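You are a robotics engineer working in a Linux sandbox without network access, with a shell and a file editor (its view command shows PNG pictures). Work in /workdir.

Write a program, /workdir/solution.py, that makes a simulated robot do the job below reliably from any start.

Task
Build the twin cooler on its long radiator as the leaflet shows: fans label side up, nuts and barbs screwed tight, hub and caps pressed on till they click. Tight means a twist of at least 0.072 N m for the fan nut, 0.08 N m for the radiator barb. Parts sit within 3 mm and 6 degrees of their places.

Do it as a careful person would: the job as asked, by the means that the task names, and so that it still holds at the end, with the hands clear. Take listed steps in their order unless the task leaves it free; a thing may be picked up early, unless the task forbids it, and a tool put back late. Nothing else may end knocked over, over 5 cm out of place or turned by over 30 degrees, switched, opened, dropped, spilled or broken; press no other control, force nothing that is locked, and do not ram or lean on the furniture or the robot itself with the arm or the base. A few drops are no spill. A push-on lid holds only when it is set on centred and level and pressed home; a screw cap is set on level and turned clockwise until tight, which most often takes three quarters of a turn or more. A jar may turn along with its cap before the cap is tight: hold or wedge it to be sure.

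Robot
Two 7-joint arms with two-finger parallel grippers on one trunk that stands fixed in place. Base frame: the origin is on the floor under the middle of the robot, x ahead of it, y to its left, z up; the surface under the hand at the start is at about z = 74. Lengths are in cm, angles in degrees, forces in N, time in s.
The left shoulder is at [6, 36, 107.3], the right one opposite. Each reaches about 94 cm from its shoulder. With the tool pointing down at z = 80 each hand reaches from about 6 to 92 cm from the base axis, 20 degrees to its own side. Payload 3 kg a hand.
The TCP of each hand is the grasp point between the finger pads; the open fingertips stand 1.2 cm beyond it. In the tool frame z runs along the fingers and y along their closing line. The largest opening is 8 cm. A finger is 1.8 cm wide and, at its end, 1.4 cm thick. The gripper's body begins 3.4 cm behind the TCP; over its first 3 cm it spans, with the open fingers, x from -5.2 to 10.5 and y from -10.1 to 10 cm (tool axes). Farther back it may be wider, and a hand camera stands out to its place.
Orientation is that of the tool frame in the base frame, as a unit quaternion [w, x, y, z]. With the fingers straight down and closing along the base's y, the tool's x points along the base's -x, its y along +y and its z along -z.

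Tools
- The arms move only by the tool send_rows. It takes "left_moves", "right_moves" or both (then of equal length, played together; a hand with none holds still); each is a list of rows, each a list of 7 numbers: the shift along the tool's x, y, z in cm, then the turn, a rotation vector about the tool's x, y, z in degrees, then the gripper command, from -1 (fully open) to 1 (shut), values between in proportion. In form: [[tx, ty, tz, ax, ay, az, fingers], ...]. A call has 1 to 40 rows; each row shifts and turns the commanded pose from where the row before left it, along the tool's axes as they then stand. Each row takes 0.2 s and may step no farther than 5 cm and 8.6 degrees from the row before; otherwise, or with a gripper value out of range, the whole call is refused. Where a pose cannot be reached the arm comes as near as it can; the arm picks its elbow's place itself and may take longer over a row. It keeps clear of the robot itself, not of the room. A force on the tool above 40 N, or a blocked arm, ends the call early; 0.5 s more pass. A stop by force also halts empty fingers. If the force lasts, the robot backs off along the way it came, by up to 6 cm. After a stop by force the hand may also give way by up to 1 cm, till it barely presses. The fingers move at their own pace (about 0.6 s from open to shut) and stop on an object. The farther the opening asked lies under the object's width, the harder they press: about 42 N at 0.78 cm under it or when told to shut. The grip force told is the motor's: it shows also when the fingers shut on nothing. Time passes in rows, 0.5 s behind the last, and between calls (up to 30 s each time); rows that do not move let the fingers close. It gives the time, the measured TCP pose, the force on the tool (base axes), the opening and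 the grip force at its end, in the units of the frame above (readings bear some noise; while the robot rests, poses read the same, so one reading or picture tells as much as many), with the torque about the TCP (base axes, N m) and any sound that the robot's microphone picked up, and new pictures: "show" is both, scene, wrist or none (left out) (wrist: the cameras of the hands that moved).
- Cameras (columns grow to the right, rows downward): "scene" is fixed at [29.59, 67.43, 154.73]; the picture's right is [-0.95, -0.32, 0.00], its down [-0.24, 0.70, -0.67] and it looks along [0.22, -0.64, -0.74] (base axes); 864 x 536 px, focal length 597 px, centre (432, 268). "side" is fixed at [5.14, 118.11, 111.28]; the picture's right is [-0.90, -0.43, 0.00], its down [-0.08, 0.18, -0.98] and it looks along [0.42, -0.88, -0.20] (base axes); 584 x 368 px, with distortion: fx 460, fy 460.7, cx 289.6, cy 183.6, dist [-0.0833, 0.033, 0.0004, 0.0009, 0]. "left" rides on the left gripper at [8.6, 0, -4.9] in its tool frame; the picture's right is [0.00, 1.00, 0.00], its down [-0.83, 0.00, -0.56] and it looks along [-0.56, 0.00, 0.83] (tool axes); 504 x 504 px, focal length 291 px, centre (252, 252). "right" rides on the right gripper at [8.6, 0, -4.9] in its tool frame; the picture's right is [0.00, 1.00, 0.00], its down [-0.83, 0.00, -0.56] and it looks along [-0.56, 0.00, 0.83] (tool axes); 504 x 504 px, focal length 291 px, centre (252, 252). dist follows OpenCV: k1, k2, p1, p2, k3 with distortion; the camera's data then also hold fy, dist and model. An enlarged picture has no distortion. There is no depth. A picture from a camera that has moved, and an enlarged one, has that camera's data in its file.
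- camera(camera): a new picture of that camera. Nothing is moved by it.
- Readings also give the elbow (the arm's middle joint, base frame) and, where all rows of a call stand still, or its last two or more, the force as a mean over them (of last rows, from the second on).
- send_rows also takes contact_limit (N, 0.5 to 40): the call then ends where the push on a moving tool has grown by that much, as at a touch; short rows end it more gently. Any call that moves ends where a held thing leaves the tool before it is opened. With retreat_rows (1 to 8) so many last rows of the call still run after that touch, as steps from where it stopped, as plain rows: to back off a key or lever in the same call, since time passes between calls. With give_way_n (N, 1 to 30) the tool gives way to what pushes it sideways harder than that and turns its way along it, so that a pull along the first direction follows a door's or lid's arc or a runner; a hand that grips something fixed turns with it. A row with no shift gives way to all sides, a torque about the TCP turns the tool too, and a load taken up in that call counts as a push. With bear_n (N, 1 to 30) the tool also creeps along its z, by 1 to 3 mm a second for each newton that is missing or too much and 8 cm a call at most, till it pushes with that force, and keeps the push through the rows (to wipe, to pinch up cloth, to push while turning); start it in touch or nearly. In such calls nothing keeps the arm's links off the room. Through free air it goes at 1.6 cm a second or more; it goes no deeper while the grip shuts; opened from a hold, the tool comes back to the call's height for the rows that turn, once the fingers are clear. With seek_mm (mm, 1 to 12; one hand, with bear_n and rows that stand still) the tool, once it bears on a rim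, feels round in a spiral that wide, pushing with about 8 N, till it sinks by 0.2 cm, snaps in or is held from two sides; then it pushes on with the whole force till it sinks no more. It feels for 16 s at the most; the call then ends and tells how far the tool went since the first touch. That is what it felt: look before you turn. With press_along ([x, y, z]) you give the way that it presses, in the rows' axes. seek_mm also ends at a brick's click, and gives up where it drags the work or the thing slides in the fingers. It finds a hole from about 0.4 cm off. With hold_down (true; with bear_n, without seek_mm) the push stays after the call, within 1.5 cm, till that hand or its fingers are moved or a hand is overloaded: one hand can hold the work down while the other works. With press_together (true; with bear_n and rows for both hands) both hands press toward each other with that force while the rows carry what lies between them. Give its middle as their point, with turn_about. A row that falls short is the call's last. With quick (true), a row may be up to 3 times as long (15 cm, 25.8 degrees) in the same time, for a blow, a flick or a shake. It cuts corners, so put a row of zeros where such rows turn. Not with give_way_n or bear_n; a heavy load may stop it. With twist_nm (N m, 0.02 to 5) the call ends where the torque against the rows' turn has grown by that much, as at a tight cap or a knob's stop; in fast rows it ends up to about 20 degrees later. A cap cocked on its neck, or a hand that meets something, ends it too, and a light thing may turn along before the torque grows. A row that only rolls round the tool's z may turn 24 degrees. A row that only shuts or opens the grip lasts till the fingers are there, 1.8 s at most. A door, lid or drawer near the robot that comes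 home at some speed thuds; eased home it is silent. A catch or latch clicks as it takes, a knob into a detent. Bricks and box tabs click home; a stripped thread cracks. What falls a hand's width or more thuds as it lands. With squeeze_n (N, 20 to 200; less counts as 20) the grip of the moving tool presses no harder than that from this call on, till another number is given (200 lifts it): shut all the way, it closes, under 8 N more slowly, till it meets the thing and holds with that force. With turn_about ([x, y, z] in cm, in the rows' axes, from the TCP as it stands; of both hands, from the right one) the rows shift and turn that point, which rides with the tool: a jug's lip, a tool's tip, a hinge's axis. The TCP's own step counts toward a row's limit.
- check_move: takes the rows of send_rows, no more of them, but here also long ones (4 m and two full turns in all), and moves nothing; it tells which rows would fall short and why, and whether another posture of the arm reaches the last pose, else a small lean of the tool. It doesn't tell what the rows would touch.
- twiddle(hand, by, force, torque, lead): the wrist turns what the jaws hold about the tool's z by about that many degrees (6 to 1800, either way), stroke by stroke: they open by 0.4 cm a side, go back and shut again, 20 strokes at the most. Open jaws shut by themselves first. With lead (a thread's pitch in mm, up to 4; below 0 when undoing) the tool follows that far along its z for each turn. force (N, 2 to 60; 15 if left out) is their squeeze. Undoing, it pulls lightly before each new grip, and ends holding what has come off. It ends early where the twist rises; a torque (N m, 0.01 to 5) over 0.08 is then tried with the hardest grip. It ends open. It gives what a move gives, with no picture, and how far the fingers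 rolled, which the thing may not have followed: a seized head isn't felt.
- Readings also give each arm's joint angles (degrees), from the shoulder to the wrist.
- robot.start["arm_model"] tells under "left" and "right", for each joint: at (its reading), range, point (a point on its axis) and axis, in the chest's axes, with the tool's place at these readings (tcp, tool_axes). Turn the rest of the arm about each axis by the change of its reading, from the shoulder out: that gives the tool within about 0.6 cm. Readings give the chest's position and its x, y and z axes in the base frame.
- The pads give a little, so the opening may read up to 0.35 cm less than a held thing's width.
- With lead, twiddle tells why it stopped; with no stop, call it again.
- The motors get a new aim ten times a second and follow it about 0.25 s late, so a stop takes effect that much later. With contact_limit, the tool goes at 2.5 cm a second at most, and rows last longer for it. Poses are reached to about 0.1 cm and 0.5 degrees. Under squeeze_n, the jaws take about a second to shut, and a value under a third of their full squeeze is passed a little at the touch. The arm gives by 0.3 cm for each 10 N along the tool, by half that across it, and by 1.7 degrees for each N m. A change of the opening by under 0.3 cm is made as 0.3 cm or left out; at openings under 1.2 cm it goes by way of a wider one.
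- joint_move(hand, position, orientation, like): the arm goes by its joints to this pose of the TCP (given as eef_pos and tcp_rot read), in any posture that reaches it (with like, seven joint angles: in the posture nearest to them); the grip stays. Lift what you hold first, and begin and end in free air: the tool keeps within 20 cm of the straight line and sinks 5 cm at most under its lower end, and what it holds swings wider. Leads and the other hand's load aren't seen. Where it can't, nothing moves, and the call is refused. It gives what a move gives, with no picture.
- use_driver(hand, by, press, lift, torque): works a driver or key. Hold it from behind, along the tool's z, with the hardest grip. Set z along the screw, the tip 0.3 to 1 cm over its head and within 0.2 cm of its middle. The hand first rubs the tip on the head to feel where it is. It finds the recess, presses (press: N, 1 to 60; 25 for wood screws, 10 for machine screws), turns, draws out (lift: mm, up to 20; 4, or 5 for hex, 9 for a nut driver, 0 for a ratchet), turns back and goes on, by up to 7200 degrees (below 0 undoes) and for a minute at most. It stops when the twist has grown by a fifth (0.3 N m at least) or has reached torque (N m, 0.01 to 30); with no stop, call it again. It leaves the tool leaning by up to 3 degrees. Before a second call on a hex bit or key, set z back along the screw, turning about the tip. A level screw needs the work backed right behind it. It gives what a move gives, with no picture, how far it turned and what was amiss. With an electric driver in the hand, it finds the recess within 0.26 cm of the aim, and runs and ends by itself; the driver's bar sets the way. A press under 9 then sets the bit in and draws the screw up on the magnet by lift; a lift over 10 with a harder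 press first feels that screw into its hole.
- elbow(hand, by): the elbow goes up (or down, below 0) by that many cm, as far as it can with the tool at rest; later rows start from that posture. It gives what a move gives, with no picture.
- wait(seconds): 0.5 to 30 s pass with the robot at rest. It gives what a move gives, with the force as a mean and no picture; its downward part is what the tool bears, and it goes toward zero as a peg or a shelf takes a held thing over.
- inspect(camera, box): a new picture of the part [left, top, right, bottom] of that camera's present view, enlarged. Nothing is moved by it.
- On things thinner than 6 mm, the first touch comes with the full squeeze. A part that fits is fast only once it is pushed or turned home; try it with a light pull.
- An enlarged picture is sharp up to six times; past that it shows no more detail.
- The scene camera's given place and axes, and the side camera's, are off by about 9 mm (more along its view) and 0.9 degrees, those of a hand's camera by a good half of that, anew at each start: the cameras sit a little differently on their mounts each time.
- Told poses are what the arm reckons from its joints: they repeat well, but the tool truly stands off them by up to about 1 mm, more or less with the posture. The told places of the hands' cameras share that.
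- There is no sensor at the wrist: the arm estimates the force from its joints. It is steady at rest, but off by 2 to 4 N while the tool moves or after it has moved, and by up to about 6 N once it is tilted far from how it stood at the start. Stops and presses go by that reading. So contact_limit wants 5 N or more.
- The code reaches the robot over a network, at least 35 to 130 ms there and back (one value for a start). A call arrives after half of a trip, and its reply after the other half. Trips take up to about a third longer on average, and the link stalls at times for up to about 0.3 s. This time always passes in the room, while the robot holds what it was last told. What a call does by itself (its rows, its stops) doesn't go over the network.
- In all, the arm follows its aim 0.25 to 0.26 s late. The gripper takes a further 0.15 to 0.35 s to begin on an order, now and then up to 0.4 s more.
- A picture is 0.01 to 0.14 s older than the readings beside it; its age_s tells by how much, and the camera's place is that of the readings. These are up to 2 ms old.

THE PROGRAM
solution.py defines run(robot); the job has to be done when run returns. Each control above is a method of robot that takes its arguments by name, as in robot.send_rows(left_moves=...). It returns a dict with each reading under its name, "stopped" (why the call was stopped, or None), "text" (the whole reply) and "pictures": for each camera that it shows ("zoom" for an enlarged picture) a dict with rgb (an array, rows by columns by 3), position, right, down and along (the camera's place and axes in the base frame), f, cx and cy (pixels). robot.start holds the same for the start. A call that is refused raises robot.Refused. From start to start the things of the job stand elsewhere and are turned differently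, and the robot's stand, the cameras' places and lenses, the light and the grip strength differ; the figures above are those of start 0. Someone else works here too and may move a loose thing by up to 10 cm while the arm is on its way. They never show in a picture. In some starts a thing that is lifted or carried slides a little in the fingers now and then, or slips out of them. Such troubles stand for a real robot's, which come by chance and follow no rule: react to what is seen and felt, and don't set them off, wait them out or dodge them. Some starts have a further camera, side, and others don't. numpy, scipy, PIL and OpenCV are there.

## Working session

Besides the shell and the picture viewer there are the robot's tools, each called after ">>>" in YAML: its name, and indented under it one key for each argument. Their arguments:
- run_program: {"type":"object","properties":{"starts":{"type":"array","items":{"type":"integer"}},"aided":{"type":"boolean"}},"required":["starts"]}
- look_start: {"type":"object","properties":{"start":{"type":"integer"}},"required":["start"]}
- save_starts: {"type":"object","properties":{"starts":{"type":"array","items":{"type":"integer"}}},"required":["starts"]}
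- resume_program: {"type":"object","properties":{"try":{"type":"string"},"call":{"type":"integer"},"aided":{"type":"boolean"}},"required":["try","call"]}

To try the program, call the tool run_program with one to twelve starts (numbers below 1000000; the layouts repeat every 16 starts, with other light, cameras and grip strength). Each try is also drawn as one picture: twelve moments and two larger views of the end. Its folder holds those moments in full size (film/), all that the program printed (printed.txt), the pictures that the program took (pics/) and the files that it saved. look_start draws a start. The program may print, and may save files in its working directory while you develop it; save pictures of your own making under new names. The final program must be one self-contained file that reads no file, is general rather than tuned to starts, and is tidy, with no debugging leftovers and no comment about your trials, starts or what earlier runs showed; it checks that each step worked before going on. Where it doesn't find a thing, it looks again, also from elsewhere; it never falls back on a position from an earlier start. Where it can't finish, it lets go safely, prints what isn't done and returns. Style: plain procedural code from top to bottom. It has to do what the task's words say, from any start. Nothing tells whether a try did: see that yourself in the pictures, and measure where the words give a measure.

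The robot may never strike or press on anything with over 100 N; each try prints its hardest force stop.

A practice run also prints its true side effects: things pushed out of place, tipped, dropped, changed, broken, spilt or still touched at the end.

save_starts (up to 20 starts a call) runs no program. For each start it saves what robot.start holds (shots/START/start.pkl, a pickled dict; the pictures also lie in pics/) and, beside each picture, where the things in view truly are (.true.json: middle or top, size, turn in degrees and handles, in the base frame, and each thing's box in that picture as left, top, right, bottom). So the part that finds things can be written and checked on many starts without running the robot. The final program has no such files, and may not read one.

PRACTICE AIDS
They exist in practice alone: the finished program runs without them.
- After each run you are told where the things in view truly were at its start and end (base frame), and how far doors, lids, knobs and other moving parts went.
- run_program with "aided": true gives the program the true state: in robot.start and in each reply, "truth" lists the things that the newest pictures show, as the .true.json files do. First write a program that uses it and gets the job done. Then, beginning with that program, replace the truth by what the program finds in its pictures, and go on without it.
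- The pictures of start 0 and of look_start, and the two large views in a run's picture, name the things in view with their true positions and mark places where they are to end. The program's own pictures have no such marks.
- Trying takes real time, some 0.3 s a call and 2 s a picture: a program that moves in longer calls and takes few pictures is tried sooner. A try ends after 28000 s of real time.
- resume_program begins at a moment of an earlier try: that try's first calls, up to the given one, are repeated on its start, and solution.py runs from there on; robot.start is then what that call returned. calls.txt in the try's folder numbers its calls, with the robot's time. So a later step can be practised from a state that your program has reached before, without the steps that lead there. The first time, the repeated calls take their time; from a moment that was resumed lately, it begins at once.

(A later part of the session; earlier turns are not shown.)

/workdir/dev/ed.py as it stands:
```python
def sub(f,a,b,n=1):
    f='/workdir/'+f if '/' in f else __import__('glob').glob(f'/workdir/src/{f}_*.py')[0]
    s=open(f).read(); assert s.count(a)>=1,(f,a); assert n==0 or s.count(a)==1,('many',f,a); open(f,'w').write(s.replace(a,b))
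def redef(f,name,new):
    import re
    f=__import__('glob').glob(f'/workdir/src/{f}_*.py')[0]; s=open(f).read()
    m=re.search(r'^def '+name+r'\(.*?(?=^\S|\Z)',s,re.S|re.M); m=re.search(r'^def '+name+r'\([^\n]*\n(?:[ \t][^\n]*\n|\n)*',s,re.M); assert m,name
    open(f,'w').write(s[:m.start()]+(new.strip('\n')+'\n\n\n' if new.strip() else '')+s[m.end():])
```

```bash
cd /workdir; cat dev/rm.py; cat dev/t150.py; cat dev/x_common.py; cat dev/e1.py
```

```text
exec(open('/workdir/dev/sv.py').read())
def room(s):
    r=Fake(); r.start=pickle.load(open(f'/workdir/shots/{s%16}/start.pkl','rb')); wake(r)
    job.radiator,job.corner,F,P=pickle.load(open(f'/workdir/dev/room{s}.pkl','rb'))
    if s in (11,13) and not os.path.exists(f'/workdir/dev/room{s}.new'): job.radiator=job.radiator@flat(1.2,0,0,180)
    job.fixtures=[([WALL],F[0]),(LEAFLET.solids,F[1])]+[(STRIPS[int(f[1,3]<job.radiator[1,3])].solids,f) for f in F[2:]]
    job.parts=[new_part(KINDS_[n],f) for n,f in P]
def why(hand,st,width,floor):
    fr=tool_pose(st[None]); aw,_=postures(hand,st[None])
    return 'B%.1f F%.2f A%.1f'%(headroom(floor.wide,fr,BODY_POINTS)[0],headroom(floor.near,fr,spread_fingers(width))[0],aw[0])
def planmap(floor,marks=(),box=(25,100,-70,55),k=1):
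    i0,j0=cells(np.array([box[0],box[2]],float)); i1,j1=cells(np.array([box[1],box[3]],float))
    h=floor.bare[i0:i1,j0:j1]-TABLE; im=np.dstack([255-np.clip(70*np.sqrt(h)+40*(h>0.01),0,255)]*3).astype(np.uint8)
    im=cv2.resize(im,None,fx=k,fy=k,interpolation=cv2.INTER_NEAREST)
    for p in marks: cv2.circle(im,(int((p[1]-box[2])/CELL*k),int((p[0]-box[0])/CELL*k)),12,(255,0,0),1)
    return im[::-1,::-1].copy()
def state(run,n=None):
    d=glob.glob(f'/workdir/runs/{run}*')[0]; fs=sorted(glob.glob(d+'/state_*.pkl')); f=[f for f in fs if n is None or int(f[-8:-4])<=n][-1]
    restore(Fake(),run,int(f[-8:-4])); return f
def survey_of(f):
    s=int(f.split('start')[-1].split('/')[0]); r=Fake(); r.start=pickle.load(open(f'/workdir/shots/{s%16}/start.pkl','rb')); wake(r)
    V,A,M=pickle.load(open(f,'rb')); un=lambda V:[Record(**{**v,'rgb':cv2.imdecode(v['rgb'],1),'held':None}) for v in V]; V,A=un(V),un(A)
    for h in M: job.arms[h].mount=M[h]
    for v in V+A: blot(v,finger_pieces(v.opening),v.tool)
    return V,A
def save_room(s): pickle.dump((job.radiator,job.corner,[f for _,f in job.fixtures],[(p.kind.name,p.frame) for p in job.parts]),open(f'/workdir/dev/room{s}.pkl','wb')); open(f'/workdir/dev/room{s}.new','w')
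def near_of(f):
    part,point,V,J=_U(open(f,'rb')).load(); vars(job).update(J)
    V=[Record(**{**v,'rgb':cv2.imdecode(v['rgb'],1),'held':None}) for v in V]
    for v in V: blot(v,finger_pieces(v.opening),v.tool)
    T=[np.array(t[0]) for t in getattr(job,'truth',[])]
    known=[middle_of(p.kind,place_of(p)) for p in job.parts if p is not part and place_of(p) is not None]
    T=[t for t in T if all(length(t-k)>1 for k in known)]
    return part,point,V,(min(T,key=lambda t:length(t-point)) if T else None)
import re
def studies(run,name):
    """yields (n, views, logged frame origin, lean) of the studies of a kind"""
    d=glob.glob(f'/workdir/runs/{run}*')[0]; L=open(d+'/log.txt').read().split('\n'); seen=set()
    zp=sorted(int(os.path.basename(f).split('_')[0]) for f in glob.glob(d+'/pics/*_zoom.json'))
    zs=[int(l.split()[0]) for l in open(d+'/calls.txt') if 'inspect' in l]; zp=dict(zip(zs,zp))
    for i,l in enumerate(L):
        m=re.match(r'\[(\d+)\] study '+name+r' (\S+) (?:[\d.]+ )?\[(.*)\] (\S+)',l)
        if not m or m[1] in seen: continue
        seen.add(m[1]); n=int(m[1]); pl=[x for x in L[i:i+4] if ' plan ' in x]
        if not pl: continue
        hand=pl[0].split('] ')[2].split()[0]
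        later=sorted(int(f[-8:-4]) for f in glob.glob(d+'/state_*.pkl')); c=[k for k in later if 0<k<=n] or later[1:2]
        if not c: continue
        state(run,c[-1]); job.reading={h+'_width':8 for h in HANDS}; job.parts=[]
        for a in job.arms.values(): a.held=None
        yield n,[view_from(hand,pic(run,zp[z])) for z in [z for z in zs if z<=n][-2:]],np.array(m[3].split(),float),float(m[4])
exec(open('/workdir/dev/rm.py').read())
def diag(hand,angles,width,floor):
    way = np.vstack([np.linspace(first, last, int(np.abs(last - first).max() / 2) + 2) for first, last in zip(angles, angles[1:])])
    points, _, tools = arm_chain(hand, way)
    lowest = (tools[:, 2, :3] @ outer_points(hand).T).min(1) + tools[:, 2, 3]
    hc=hand_clear(tools, width, floor, 0.6, load_of(hand)); fc=forearm_clear(hand, way, floor)
    return 'low %.2f elb %.2f/%.2f hand %s fore %s n=%d'%(lowest.min()-CRUISE, points[:,3,1].min(), min(elbow_limit() - 1, points[0, 3, 1] - 0.2), np.flatnonzero(~hc)[[0,-1]] if (~hc).any() else 'ok', np.flatnonzero(~fc)[[0,-1]] if (~fc).any() else 'ok',len(way))
state('027_start150',229); h='right'; floor=ground()
for goal in (job.snags[0].stance, np.array(PARKING[h],float)):
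    print('goal',goal)
    for i,(up,over,ang) in enumerate(routes(h,unwound(h,goal))):
        if i<14: print(up[2].round(1),over[2].round(1),len(ang),diag(h,ang,8,floor))
print(WALL.points, job.fixtures[0][1])
import pickle, time, os
np.set_printoptions(precision=3, suppress=True, linewidth=170)
NCALL=[0]; NPIC=[0]
_call=call
def call(control,**a):
    NCALL[0]+=1
    r=_call(control,**a)
    if 'right_elbow' in r and getattr(job,'corner',None) is not None:
        e=r['right_elbow'][1]-job.corner[1,3]
        if e<13.0: trace('ELBOW',control,e,joints_now('right'),tool_now('right')[:3,3])
    t=[l for l in r.get('text','').split('\n') if 'leant' in l or 'crack' in l or 'passed its limit' in l]
    if t: trace('HARD',control,t[0][:120],'L',joints_now('left'),'R',joints_now('right'))
    return r
KINDS_={k.name:k for k in (RADIATOR,BARB,HUB,SHROUD,FAN,GUARD,NUT,CAP)}
class _P(pickle.Pickler):
    def persistent_id(self,o): return next((n for n,k in KINDS_.items() if o is k),None)
class _U(pickle.Unpickler):
    def persistent_load(self,n): return KINDS_[n]
def checkpoint(name,**more):
    job.more=more
    with open(f'state_{NCALL[0]:04d}.pkl','wb') as f: _P(f).dump((NCALL[0],{k:v for k,v in vars(job).items() if k!='robot'}))
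    trace('checkpoint',name)
def restore(robot,run,n):
    import glob
    NCALL[0],st=_U(open(glob.glob(f'/workdir/runs/{run}*/state_{n:04d}.pkl')[0],'rb')).load(); vars(job).update(st); job.robot=robot; job.snags=[s for s in job.snags if not isinstance(s,tuple)]
    for p in job.parts:
        vars(p).setdefault('fast',p.seat is not None)
        for k,v in vars(new_part(p.kind)).items(): vars(p).setdefault(k,v)
def keep_log(views,ahead):
    pack=lambda V:[{**{k:x for k,x in vars(v).items() if k not in('free','tones','held')},'rgb':cv2.imencode('.png',v.rgb)[1]} for v in V]
    pickle.dump((pack(views),pack(ahead),{h:a.mount for h,a in job.arms.items()}),open(f'survey_{NCALL[0]:04d}.pkl','wb'))
def six(F): return np.r_[F[:3,3],turn_of(F)]
def trace(*a,view=None,form=None,frame=None,but=None):
    print(f'[{NCALL[0]}]',*[round(float(x),3) if isinstance(x,(float,np.floating)) else x for x in a],flush=True)
    if view is not None:
        im=(255*(view.rgb/255.)**0.7).astype(np.uint8)
        if frame is not None:
            for p in outline(view,form,frame,things_in(view,but) if but is not None else fingers_in(view),spacing=8).pixels: cv2.circle(im,tuple(np.round(p*16).astype(int).tolist()),13,(0,255,0),-1,cv2.LINE_AA,4)
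        cv2.putText(im,f'{NCALL[0]} {a[0]}',(3,16),0,0.6,(255,0,255),2)
        NPIC[0]+=1; cv2.imwrite(f'v{NCALL[0]:04d}_{NPIC[0]%10}{a[0]}.jpg',im[...,::-1])
def report(r,hand,*a): trace(*a,(r['stopped'] or '')[:70],'tcp',tool_now(hand)[:3,3],'F',np.array(r[hand+'_ft_force']),'w',opening(hand),[l for l in r['text'].split('\n') if 'sound' in l.lower() or 'click' in l.lower()])

def extra(r): return [l for l in r['text'].split('\n') if not l.startswith(('left_','right_','chest'))]
START=int(os.getcwd().split('start')[-1]) if '_start' in os.getcwd() else 0
LIMIT=[2600,8]; _trace=trace; _last=[None]
def trace(*a,**k):
    if a[0]=='SETBACK': LIMIT[1]-=1
    if NCALL[0]>LIMIT[0] or LIMIT[1]<0: print('DEV LIMIT'); raise SystemExit
    _trace(*a,**k)
import builtins, atexit
_LOG=open('log.txt','a') if '_start' in os.getcwd() else None
def print(*a,**k):
    if _LOG: builtins.print(*a,file=_LOG,flush=True)
    else: builtins.print(*a,**k)
    if _LOG and any(w in ' '.join(map(str,a[:2])) for w in ('LIMIT','REFUSED','Not done','leant')): builtins.print(' '.join(map(str,a))[:110])

def note_search(part,point,views,found):
    found=sorted(found,key=lambda f:-f[0])
    trace('near',part.kind.name,point,[(round(s,2),middle_of(part.kind,f).round(1).tolist(),round(lean(f))) for s,f in found[:3]],view=views[0] if views else None,form=part.kind.form,frame=found[0][1] if found else None)
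    if _LOG:
        V=[{**{k:x for k,x in vars(v).items() if k not in('free','tones','held')},'rgb':cv2.imencode('.png',v.rgb)[1]} for v in views]
        with open(f'near_{NCALL[0]:04d}.pkl','wb') as f: _P(f).dump((part,point,V,{k:v for k,v in vars(job).items() if k!='robot'}))
LIMIT[:]=[2300,16]
```

```bash
cd /workdir; cat src/h_handle.py
```

```text
# ---------------------------------------------------------------- taking and setting down

PAD_OUTLINE = np.array([(x * side, 0, z) for x, z in ((0.9, -0.5), (0.9, 1.0), (0.72, 1.2)) for side in (-1, 1)])
TILT_RANGE = (-31, 47)


def grip_choice(stance, span, cost, use, room=1.0, side=0):
    """use: "fit" if the part can be fitted from this grip, "turn" if stood up, "shift" or "pry" if only moved.

    side: to which side of the fingers the part hangs, if it is not held by its middle."""
    return Record(stance=np.array(stance, float), span=span, width=span + room, cost=cost, use=use, side=side)


def pinch(point, yaw, tilt, lowest, roll=0.0):
    """The stance that has the pads' middle over a point and their lowest corner at a height."""
    frame = tool_pose((0, 0, 0, yaw, tilt, roll))
    x, y, _ = point - carry(frame, (0, 0, 0.4))
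    return np.array([x, y, lowest - carry(frame, PAD_OUTLINE)[:, 2].min(), yaw, tilt, roll])


def off_table(stance, width):
    """The stance, raised if the fingers would graze the table."""
    return raised(stance, max(0, TABLE + 0.1 - carry(tool_pose(stance), spread_fingers(width))[:, 2].min()))


def standing_grips(kind, frame):
    """Grips on a part that stands upright or nearly so."""
    if kind is SHROUD:
        spots = [(heading(wall) * 5.65, wall + 90 * side, side) for wall in range(0, 360, 90) for side in (1, -1)]
    else:
        turns = {"fan": range(0, 360, 90), "hub": (90, 270)}.get(kind.name, range(0, 360, 15))
        spots = [(np.zeros(3), turn, 0) for turn in turns]
    choices = []
    for point, turn, side in spots:
        for tilt in (0, 12, -12, 24, -24, 36):
            stance = off_table(stance_of(frame @ tool_pose(pinch(point, turn, tilt, kind.foot)), 0), kind.span + 1.2)
            use = "shift" if tilt or (kind is GUARD and turn not in DIAGONALS) else "fit"
            choices.append(grip_choice(stance, kind.span, abs(tilt) / 20, use, 1.15 if kind is SHROUD else 1, side))
    return choices


def lying_grips(kind, frame):
    """Grips on a small part that lies on its side or stands on its head."""
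    axis, choices, on_head = frame[:3, 2], [], lean(frame) > 150
    waist, middle = carry(frame, (0, 0, kind.waist)), middle_of(kind, frame)
    floor = max(TABLE, carry(frame, kind.hull)[:, 2].min() if on_head else waist[2] - kind.radius)
    if kind is HUB:
        sides, span = [frame[:3, 1], -frame[:3, 1]], 4.4
    else:
        sides, span = [heading(bearing(axis) + turn) for turn in (range(0, 360, 30) if on_head else (90, 270))], kind.span
    for side in sides:
        for tilt in (*TILT_RANGE, TILT_RANGE[0] + 6, TILT_RANGE[1] - 6):
            for gap in (0.12, 0.3, 0.5):
                stance = pinch(middle, bearing(side) - 90, tilt, floor + gap, np.degrees(np.arcsin(side[2])))
                tool = tool_pose(stance)
                if not on_head:
                    stance[:3] += (kind.heel - ((carry(tool, PAD_OUTLINE) - frame[:3, 3]) @ axis).min()) * axis
                if (on_head or tool[:3, 2] @ axis < -0.2) and gap < kind.radius - 0.2:
                    choices.append(grip_choice(stance, span, 2 * gap + 0.5 * (tilt not in TILT_RANGE), "turn"))
    for turn in (0, 90, 180, 270) if not on_head else ():
        endwise = turn % 180 > 0
        for skew in (0, -12, 12, -24, 24):
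            for tilt in (0, 15, -15, 30, -30, 45):
                for gap in (0.12, 0.3, 0.5):
                    stance = pinch(middle if endwise else waist, bearing(sides[0]) - 90 + turn + skew, tilt, floor + gap)
                    if kind is HUB and not endwise:
                        stance[:3] += 0.5 * axis
                    cost = abs(tilt) / 30 + abs(skew) / 8 + 2 * gap + 0.7 * (endwise and kind is not HUB)
                    if gap < kind.radius - 0.2 and (abs(skew) < 20 or kind is not HUB):
                        choices.append(grip_choice(stance, kind.height if endwise else span, cost, "shift", 1 + abs(skew) / 24))
    return choices


def awkward_grips(kind, frame):
    """Leaning, skew and off-centre grips that get a small part out of a tight spot."""
    dice, count = np.random.default_rng(0), 9000
    stances = dice.uniform((0, 0, 0, 0, -45, -14), (0, 0, 0, 360, 62, 14), (count, 6))
    spots = dice.uniform((-0.5, -3, 0.3), (0.5, 3, 1.0), (count, 3))
    stances[::2, 5], spots[1::2, 1] = 0, 0
    turns = tool_pose(stances)[:, :3, :3]
    stances[:, :3] = middle_of(kind, frame) - (turns @ spots[..., None])[..., 0]
    spans = np.ptp(turns[:, :, 1] @ carry(frame, kind.hull).T, axis=1)
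    rooms = 0.9 + 2 * np.abs(spots[:, 1])
    skews = np.abs(wrap(stances[:, 3] - bearing(frame[:3, 1 if kind is HUB else 2]), 90)) * (kind is HUB or 40 < lean(frame) < 150)
    costs = 2 + np.abs(stances[:, 4:] / (45, 10)).sum(1) + np.abs(spots * (1.5, 0.6, 1.5)).sum(1) + skews / (10 if kind is HUB else 25)
    return [grip_choice(stance, span, cost, "pry", room) for stance, span, cost, room in zip(stances, spans, costs, rooms)
            if span + room <= 8]


def grips(hand, choices, floor):
    """Those of some grips that are in reach and clear, the best first."""
    stances = unwound(hand, np.reshape([choice.stance for choice in choices], (-1, 6)))
    widths = np.array([choice.width for choice in choices])
    costs = strain(hand, stances, widths, floor)
    good = np.flatnonzero(np.isfinite(costs))
    costs[good] += 0.3 * strain(hand, [cruising(hand, stance) for stance in stances[good]], widths[good], floor)
    found = [Record(**{**vars(choice), "hand": hand, "stance": stance, "cost": choice.cost + cost})
             for choice, stance, cost in zip(choices, stances, costs) if np.isfinite(cost)]
    return sorted(found, key=lambda choice: choice.cost)


def best_grip(kind, frame, floor, fitters, favourite=None, tiers=3):
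    """The grip that brings a part to its seat soonest, or None. Its steps: how often the part is set down before.

    fitters: the (hand, side) pairs that can fit it. tiers: 1 leaves out the grips that only move it."""
    small, found = kind.period != 90, []
    upright = lean(frame) < 40 or not small
    choices = standing_grips(kind, frame) if upright else lying_grips(kind, frame)
    for uses in (["fit", "turn"], ["shift"], ["pry"])[:tiers]:
        choices = awkward_grips(kind, frame) if small and "pry" in uses else choices
        for hand in HANDS:
            for choice in grips(hand, [choice for choice in choices if choice.use in uses], floor):
                ready = choice.use == "fit" and (hand, choice.side) in fitters
                choice.steps = 0 if ready else 1 + (choice.use != "turn" and not upright) + (lean(frame) > 150)
                choice.cost += 4 * choice.steps + 0.7 * (hand not in dict(fitters)) - (hand == favourite)
                found.append(choice)
        if found and min(choice.cost - 4 * choice.steps for choice in found) < 3.5:
            break
    return min(found, key=lambda choice: choice.cost, default=None)


def take(part, views, choice):
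    """Grips a part that was just studied."""
    hand, kind = choice.hand, part.kind
    arm = job.arms[hand]
    job.snags.append(Record(hand=hand, stance=choice.stance, size=0.6))
    travel(hand, raised(choice.stance, np.ptp(carry(part.frame, kind.hull)[:, 2]) + 1.8), choice.width + 1.5)
    view = look(hand) if kind.period == 90 else zoom_on(hand, part)
    _, frame = fit_loose([*views, view], part, part.frame, 0.2)
    frame, score = refine([view], kind.form, frame, [0.03, 0.03, 0.02, 0.05, 0.05, 0.5], 0.1, lambda view: things_in(view, part))
    trace("hover", choice.use, choice.stance, score, six(inverse(part.frame) @ frame), view=view, form=kind.form, frame=frame)
    if score < 0.7 * kind.least:
        lose(part)
    shift = middle_of(kind, frame) - middle_of(kind, part.frame)
    stance, part.frame = choice.stance + [*shift, 0, 0, 0], frame
    glide(hand, stance + [*(1.4 * frame[:3, 2] if kind.period == 90 else (kind.radius + 0.6) * UP), 0, 0, 0], width=choice.width)
    feel_way(hand, stance, contact_limit=7)
    if tool_now(hand)[2, 3] > stance[2] + 0.3:
        part.sure = False
        raise Setback(f"the fingers did not get down beside the {kind.name}")
    set_fingers(hand, 0)
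    trace("shut", opening(hand), choice.span, tool_now(hand)[:3, 3] - stance[:3])
    narrowest = min(choice.span, kind.span) if choice.use in ("shift", "pry") else choice.span
    if not max(0.08, narrowest - 0.45) < opening(hand) < choice.span + 0.5:
        set_fingers(hand, choice.width)
        job.misses.append((kind, middle_of(kind, frame)))
        if part.astray and doubt(kind, middle_of(kind, frame)) < 0.5:
            lose(part)
        raise Setback(f"the {kind.name} was not gripped")
    tool = look(hand).tool
    part.grip, part.frame, part.astray, part.searches = inverse(tool) @ frame, None, False, 0
    arm.held, arm.held_width = part, opening(hand)
    centre_in_grip(part, choice)
    feel_grip(hand, 0.08)
    job.snags.pop()


def centre_in_grip(part, choice):
    """Allows for the closing fingers pushing the part to their middle."""
    if part.kind is SHROUD:
        part.grip[1, 3] = np.sign(part.grip[1, 3]) * 5.83
    else:
        part.grip[1, 3] -= middle_of(part.kind, part.grip)[1]


def let_go(hand, room=1.0):
    arm = job.arms[hand]
    part = arm.held
    part.frame, part.sure, arm.held = tool_now(hand) @ part.grip, False, None
    set_fingers(hand, max(1.3, arm.held_width + room))
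    move(hand, raised(arm.stance, part.kind.height + 1.5))


def rest_attitudes(hand, stand_up):
    """The tool's tilts and rolls that bring the held part near to standing, or else to lying level."""
    tool, part = tool_now(hand), job.arms[hand].held
    axis = (tool @ part.grip)[:3, 2]
    goal = UP if stand_up or axis[2] > 0.75 else unit(axis * [1, 1, 0])
    if axis @ goal < -0.8:
        return [(TILT_RANGE[int(job.arms[hand].stance[4] < 0)] * share, 0) for share in (1, 0.85)]
    tilt, roll = stance_of(pose(turn=Rotation.align_vectors(goal, axis)[0].as_rotvec(degrees=True)) @ tool, 0)[4:]
    return sorted({(np.clip(tilt, TILT_RANGE[0] + ease, TILT_RANGE[1] - ease), roll) for ease in (0, 4, 8)},
                  key=lambda attitude: abs(attitude[0] - tilt))


def rest_stances(hand, tilt, roll, fitters, floor):
    """Stances that set the held part on a free spot of the table, and their costs."""
    arm = job.arms[hand]
    kind, grip, width = arm.held.kind, arm.held.grip, opening(hand) + 1.2
    spots = corners(np.arange(24, 76, 2.0), np.arange(-60, 52, 2.0), (TABLE,))
    room = cv2.distanceTransform((floor.bare < TABLE + 0.05).astype(np.uint8), cv2.DIST_L2, 5)[cells(spots)] * CELL
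    reach = [length((spots - shoulder(other))[:, :2]) for other in dict(fitters) or HANDS]
    costs = np.maximum(0, np.abs(np.array(reach) - 54) - 12).min(0) / 5 + length(spots - arm.stance[:3]) / 25
    costs += np.maximum(0, kind.radius + 4 - room) / 2
    costs[~on_table(spots, kind.radius + 4.5) | (room < kind.radius + 0.8)] = np.inf
    for other in job.parts:
        if other.kind is SHROUD and other.frame is not None:
            costs[length((spots - other.frame[:3, 3])[:, :2]) < 7] = np.inf
    order = [index for index in np.argsort(costs)[:130] if np.isfinite(costs[index])]
    stances, totals = [np.zeros((0, 6))], [np.zeros(0)]
    for yaw in range(0, 360, 20):
        tool = tool_pose((0, 0, 0, yaw, tilt, roll))
        frame, tips = tool @ grip, carry(tool, spread_fingers(width))[:, 2].min()
        offset = np.array([*middle_of(kind, frame)[:2], min(carry(frame, kind.hull)[:, 2].min(), tips - 0.05)])
        footprint = carry(frame, kind.skin) - offset
        clear = [index for index in order if floor.wide[cells(spots[index] + footprint)].max() < TABLE + 0.05]
        stances.append(unwound(hand, np.column_stack([spots[clear] - offset, np.tile([yaw, tilt, roll], (len(clear), 1))])))
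        totals.append(costs[clear] + np.abs(stances[-1][:, 3] - arm.stance[3]) / 150)
    stances, totals = np.vstack(stances), np.concatenate(totals)
    return stances, totals + strain(hand, stances, width, floor)


def next_cost(kind, frame, floor, fitters):
    """The cost of taking a part again from a pose, even if it rolls or turns a little as it is let go."""
    middle, worst = middle_of(kind, frame), 0
    roll = 1.8 * np.cross(frame[:3, 2], UP) if lean(frame) > 40 else np.array([0.3, 0.3, 0])
    for way, turn in ((0, 0), (1, 12), (-1, -12), (1, -12), (-1, 12))[:5 if lean(frame) > 40 else 3]:
        moved = pose(middle + way * roll, UP * turn * (1 if lean(frame) > 40 else 0.3)) @ pose(-middle) @ frame
        then = best_grip(kind, moved, floor, fitters, tiers=1)
        if then is None:
            return 14 if way else 25
        worst = max(worst, then.cost)
    return worst


def resting_place(hand, fitters, stand_up):
    """The stance that sets the held part down where it can best be taken again."""
    part, floor, found = job.arms[hand].held, ground(), []
    for rank, (tilt, roll) in enumerate(rest_attitudes(hand, stand_up)):
        stances, costs = rest_stances(hand, tilt, roll, fitters, floor)
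        for _ in range(45):
            if not np.isfinite(costs).any():
                break
            stance, cost = stances[costs.argmin()], costs.min()
            costs += 2 * np.exp(-np.square(length((stances - stance) * [0.16, 0.16, 0, 0.02, 0, 0])))
            if np.isfinite(strain(hand, [cruising(hand, stance)], opening(hand), floor)[0]):
                frame = set_level(part.kind, tool_pose(stance) @ part.grip)[0]
                then = next_cost(part.kind, frame, floor, fitters)
                found.append((cost + rank + then + 4 * sum(apart(stance, spot) < 3 for spot in part.rests), stance))
                if found[-1][0] - cost - rank < 2 + 4.5 * (lean(frame) > 40):
                    return min(found, key=lambda place: place[0])[1]
    if not found:
        raise Setback(f"there is no room to set the {part.kind.name} down")
    return min(found, key=lambda place: place[0])[1]


def put_down(hand, fitters, stand_up=False):
    part = job.arms[hand].held
    stance = resting_place(hand, fitters, stand_up)
    part.rests.append(stance)
    travel(hand, raised(stance, 1.8))
    feel_grip(hand)
    stance = raised(stance, TABLE - 0.04 - carry(tool_pose(stance) @ part.grip, part.kind.hull)[:, 2].min())
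    stance = off_table(stance, opening(hand) + 1.4)
    reply = feel_way(hand, stance, contact_limit=6)
    trace("set", stance, bool(reply["stopped"]), reply[hand + "_ft_force"], lean(tool_now(hand) @ part.grip))
    check_hold(hand)
    let_go(hand, 1.4)
    part.frame = set_level(part.kind, part.frame)[0]


def loose_parts(kind):
    """The parts of a kind that wait to be fitted. Those that were lost are looked for, near by at first."""
    def waiting():
        return [part for part in job.parts if part.kind is kind and part.seat is None]

    for part in waiting():
        if part.frame is None and (part.searches > 2 or not search_near(part, part.last_seen)):
            job.parts, job.stale = [other for other in job.parts if other is not part], True
    if job.stale or not waiting():
        survey()
        for end in (-8, 8):
            part = new_part(kind)
            if sum(other.kind is kind for other in job.parts) < kind.count and search_near(part, carry(job.radiator, (end, 0, 0))):
                job.parts.append(part)
    if not waiting() or (kind.period == 90 and sum(other.kind is kind for other in job.parts) < kind.count):
        job.stale = True
        raise Setback(f"a {kind.name} was not found")
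    return waiting()


def fetch(kind, seat):
    """Gets a part of a kind into a hand that can fit it on a seat, standing it up or handing it over on the way."""
    for _ in range(8):
        loose = loose_parts(kind)
        fitters = hands_for(kind, seat, ground(*loose))
        choices = [best_grip(kind, part.frame, ground(part), fitters) for part in loose]
        costs = [(choice.cost if choice else 30 + 40 * part.sure) - 15 * part.astray
                 + length((part.frame - job.radiator @ seat)[:3, 3]) / 25 for part, choice in zip(loose, choices)]
        part, choice = loose[np.argmin(costs)], choices[np.argmin(costs)]
        hand = choice.hand if choice else min(HANDS, key=lambda hand: viewpoint(hand, part.frame[:3, 3], 16)[1])
        views = study(hand, part)
        part.seat = seat_under(hand, part)
        if part.seat is not None:
            part.fast = kind.period == 90
            raise Setback(f"the {kind.name} is on a seat already")
        choice = best_grip(kind, part.frame, ground(part), fitters, hand)
        trace("plan", kind.name, fitters, hand, choice and (choice.hand, choice.use, choice.steps, round(choice.cost, 2)))
        if choice is None and all(other.sure for other in loose) and not any(choices):
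            job.stale = True
            raise Setback(f"no {kind.name} can be gripped")
        if choice is not None and choice.hand == hand:
            take(part, views, choice)
            glide(hand, raised(job.arms[hand].stance, 1.5))
            if choice.steps == 0:
                return hand
            put_down(hand, fitters, choice.use == "turn")
    raise Setback(f"the {kind.name} could not be got ready")
```

```bash
cd /workdir; cat src/i_fit.py
```

```text
# ---------------------------------------------------------------- fitting the parts

def seatings(hand, kind, seat, grip, floor):
    """The ways round in which a held part can go on its seat, the best first, each with its stance.

    arc: how far the hand can turn clockwise from there."""
    turns = np.arange(0, 360, kind.period or 10)
    seats = [seat @ flat(0, 0, 0, turn) for turn in turns]
    stances = unwound(hand, [stance_of(job.radiator @ way @ inverse(grip), 0) for way in seats])
    width = kind.span + 1.0
    costs = strain(hand, stances, width, floor)
    arcs = np.array([10 * np.argmin(np.append(np.isfinite(np.roll(costs[::-1], index + 1)), False)) - 10 for index in range(len(turns))])
    costs += 0.3 * strain(hand, stances + [0, 0, CRUISE - TABLE - seat[2, 3], 0, 0, 0], width, floor)
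    if kind in (BARB, NUT):
        costs += np.where(arcs < 30, np.inf, np.maximum(0, 130 - arcs) / 25)
    if kind is FAN:
        costs += 2 * np.abs(np.sin(np.radians(stances[:, 3] - bearing(job.radiator[:3, 0]))))
    return [Record(seat=seats[index], stance=stances[index], arc=arcs[index], cost=costs[index], click=False)
            for index in np.argsort(costs) if np.isfinite(costs[index])]


def usual_grips(kind):
    """How a part sits in the tool frame when it is to be fitted, by the side to which it hangs."""
    base = flat(0, 0, TABLE)
    return {choice.side: inverse(tool_pose(choice.stance)) @ base for choice in standing_grips(kind, base) if choice.use == "fit"}


def hands_for(kind, seat, floor):
    """The (hand, side) pairs that can fit a part on a seat with ease, the best first."""
    costs = {(hand, side): way.cost for hand, (side, grip) in product(HANDS, usual_grips(kind).items())
             for way in seatings(hand, kind, seat, grip, floor)[:1]}
    if not costs:
        job.stale = True
        raise Setback(f"the {kind.name}'s place is out of reach")
    return [pair for pair in sorted(costs, key=costs.get) if costs[pair] < min(costs.values()) + 2.2]


def seat_stance(hand, seat):
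    arm = job.arms[hand]
    return stance_of(job.radiator @ seat @ inverse(arm.held.grip), arm.stance[3])


def above_seat(hand, seat):
    """How high the held part is over its seat."""
    return (tool_now(hand) @ job.arms[hand].held.grip)[2, 3] - (job.radiator @ seat)[2, 3]


def approach(hand, seat):
    """Brings the held part high over its seat, following the radiator if that was moved. Returns the way round."""
    part = job.arms[hand].held
    for _ in range(3):
        ways = seatings(hand, part.kind, seat, part.grip, ground())
        if not ways:
            break
        travel(hand, raised(cruising(hand, ways[0].stance), 1.0))
        feel_grip(hand)
        if measure_radiator(hand, seat):
            return ways[0]
        find_radiator()
    raise Setback(f"the {part.kind.name} could not be brought over its place")


def line_up(hand, seat, height):
    """Lowers the held part to a height over its seat and measures both again. Returns the stance that seats it."""
    glide(hand, raised(seat_stance(hand, seat), height), contact_limit=12)
    feel_grip(hand)
    if not measure_radiator(hand, seat):
        raise Setback("the radiator is not where it was")
    stance = seat_stance(hand, seat)
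    glide(hand, raised(stance, height - 0.5))
    return stance


def set_on(hand, way):
    """Lowers the held part till it bears on its seat or on the thread or pins there, feeling round if it misses."""
    arm, seat, kind = job.arms[hand], way.seat, job.arms[hand].held.kind
    height, force = (STUD_TOP - seat[2, 3] + 0.9, 9) if kind.period == 90 else (1.8, 6)
    for _ in range(4):
        way.stance = line_up(hand, seat, height)
        way.click = clicked(move(hand, raised(way.stance, -0.4), contact_limit=force))
        check_hold(hand)
        trace("set on", kind.name, above_seat(hand, seat), way.click, job.reading[hand + "_ft_force"])
        if kind.entry <= above_seat(hand, seat) < height - 0.7 and kind is not SHROUD and not way.click:
            way.click = clicked(move(hand, arm.stance, bear_n=10, seek_mm=2.5))
            resync(hand)
            check_hold(hand)
            trace("sought", above_seat(hand, seat), arm.stance - way.stance, extra(job.reading)[2:])
            job.radiator = pose([*(arm.stance - way.stance)[:2], 0]) @ job.radiator
            way.stance = seat_stance(hand, seat)
        if above_seat(hand, seat) < kind.entry or (way.click and kind in (HUB, CAP)):
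            return
    raise Setback(f"the {kind.name} did not go on")


def return_to(part):
    """Grips a part again that was left on its seat before it was fast. Returns the hand and the way round."""
    kind, seat = part.kind, part.seat
    find_radiator()
    part.frame, part.seat, part.astray = place_of(part), None, True
    hand, side = hands_for(kind, seat, ground(part))[0]
    views = study(hand, part)
    part.seat = seat_under(hand, part)
    ways = seatings(hand, kind, seat, usual_grips(kind)[side], ground(part))
    if part_on(kind, seat) is not part or not ways:
        raise Setback(f"the {kind.name} is not on its seat")
    choice = grip_choice(ways[0].stance + [*(part.frame - place_of(part))[:3, 3], 0, 0, 0], kind.span, 0, "fit")
    choice.hand = hand
    take(part, views, choice)
    return hand, ways[0]


def in_place(hand, part, within):
    """Whether a part that was just let go of is seen to sit on its seat."""
    kind = part.kind
    measure_radiator(hand, part.seat, 2)
    view = look(hand) if kind.period == 90 else zoom_on(hand, part)
    frame, score = best_of(refine([view], kind.form, pose(UP * lift) @ place_of(part), [0.07, 0.07, 0.3, 2, 2, 1], 0.25,
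                                  lambda view: things_in(view, part))[::-1] for lift in (0, 0.4))[::-1]
    beside, above, angle = misfit(kind, part.seat, frame)
    trace("fitted", kind.name, score, beside, above, angle, view=view, form=kind.form, frame=frame)
    return score > 0.7 * kind.least and np.hypot(beside, above) < within and angle < (2.5 if kind.period == 90 else 6)


def clicked(reply):
    return any(line.startswith("heard") and ("snap" in line or "click" in line) for line in reply["text"].splitlines())


def slide_on(hand, way):
    """Lets a shroud, fan or guard down on its seat. Tells whether it then lies flat in its place."""
    part = job.arms[hand].held
    let_go(hand)
    if not in_place(hand, part, 0.4):
        part.seat, part.astray = None, True
    return part.seat is not None


def screw_on(hand, way):
    """Turns a barb in its port or a nut on its stud. Tells whether it got tight."""
    arm, kind = job.arms[hand], job.arms[hand].held.kind
    centred = np.r_[(job.radiator @ way.seat)[:2, 3], way.stance[2:4], 0, 0]
    stroke, stops = int(np.clip(way.arc - 10, 30, 150)), 0
    left = min(kind.turns, above_seat(hand, way.seat) / kind.pitch + 1)
    for _ in range(round(720 * kind.turns / stroke) + 8):
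        reply = call("twiddle", hand=hand, by=stroke, force=25, torque=0.13 if left > -1.5 else 0.1, lead=10 * kind.pitch)
        resync(hand)
        arm.fingers = 1 - opening(hand) / 4
        left -= reply["fingers rolled"] / 360
        stops = stops + 1 if "torque asked for" in (reply["stopped"] or "") else 0
        trace("twiddle", left, reply["stopped"], reply["strokes"], arm.stance - centred, opening(hand))
        if opening(hand) < 1.0 or length((arm.stance - centred)[:2]) > 0.6 or (stops > 1 and reply["fingers rolled"] < 25):
            break
        if not any(move(hand, raised(centred, kind.pitch * max(0, left)), contact_limit=15)["arrived"] for _ in range(3)):
            break
    let_go(hand)
    return stops > 1 and left < 0.4 * kind.turns + 0.5


def press_on(hand, way):
    """Presses the hub on its pins or a cap on its stud. Tells whether it clicked or is seen to be home."""
    part = job.arms[hand].held
    for force in (24, 32, 32):
        way.click = way.click or clicked(move(hand, raised(way.stance, -1.2), contact_limit=force, step=0.2))
        trace("pressed", way.click, above_seat(hand, way.seat), job.reading[hand + "_ft_force"])
    let_go(hand)
    return way.click or in_place(hand, part, 0.2)


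def fit(kind, seat, fasten):
    part = part_on(kind, seat)
    if part is None:
        hand = fetch(kind, seat)
        part, way = job.arms[hand].held, approach(hand, seat)
        trace("way", hand, way.stance, way.arc, way.cost)
        set_on(hand, way)
    else:
        hand, way = return_to(part)
    part.seat = way.seat
    part.fast = fasten(hand, way)
    if not part.fast:
        raise Setback(f"the {kind.name} is not fast in its place")


# ---------------------------------------------------------------- the job

STEPS = ((BARB, screw_on), (HUB, press_on), (SHROUD, slide_on), (FAN, slide_on), (GUARD, slide_on),
         (NUT, screw_on), (CAP, press_on))


def filled(kind, seat):
    part = part_on(kind, seat)
    return part is not None and part.fast


def attempt(action, *arguments):
    """Does something. Tells whether it went through, and prints why not."""
    try:
        action(*arguments)
    except (Setback, job.robot.Refused) as setback:
        trace("SETBACK", setback)
        return False
    return True


def free_hand(hand):
    """Lifts a hand out of whatever it is among, draws it in if the arm is stretched, and sets down what it holds."""
    arm = job.arms[hand]
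    if arm.held is not None and arm.held.seat is not None:
        let_go(hand)
    if not arm.parked:
        up = cruising(hand, arm.stance)
        feel_way(hand, up, contact_limit=15)
        if joints_now(hand)[3] < 45:
            feel_way(hand, up + [*(5 * unit((shoulder(hand) - up[:3]) * [1, 1, 0])), 0, 0, 0], contact_limit=12)
    attempt(check_hold, hand)
    if arm.held is not None:
        put_down(hand, [])


def lower_and_let_go(hand):
    """Sets the held part down on whatever is under it."""
    stance = job.arms[hand].stance
    move(hand, raised(stance, TABLE - stance[2]), contact_limit=6)
    let_go(hand)


def build():
    """Fits all parts in the leaflet's order, with some tries for each. Ends at the first one that cannot be fitted."""
    for kind, fasten in STEPS:
        for seat in kind.seats:
            for _ in range(12):
                if not filled(kind, seat): checkpoint("fit")
                if filled(kind, seat) or attempt(fit, kind, seat, fasten):
                    break
                for hand in HANDS:
                    any(attempt(free_hand, hand) for _ in range(3))
                    if job.arms[hand].held is not None:
                        return
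            if not filled(kind, seat):
                return


def run(robot):
    wake(robot)
    build()
    for hand in HANDS:
        if job.arms[hand].held is not None:
            attempt(lower_and_let_go, hand)
    for hand in sorted(HANDS, key=lambda hand: job.arms[hand].parked):
        attempt(park, hand)
    for kind, _ in STEPS:
        missing = sum(not filled(kind, seat) for seat in kind.seats)
        if missing:
            print(f"Not done: {missing} of {kind.count} of the {kind.name}s not fitted.")
```

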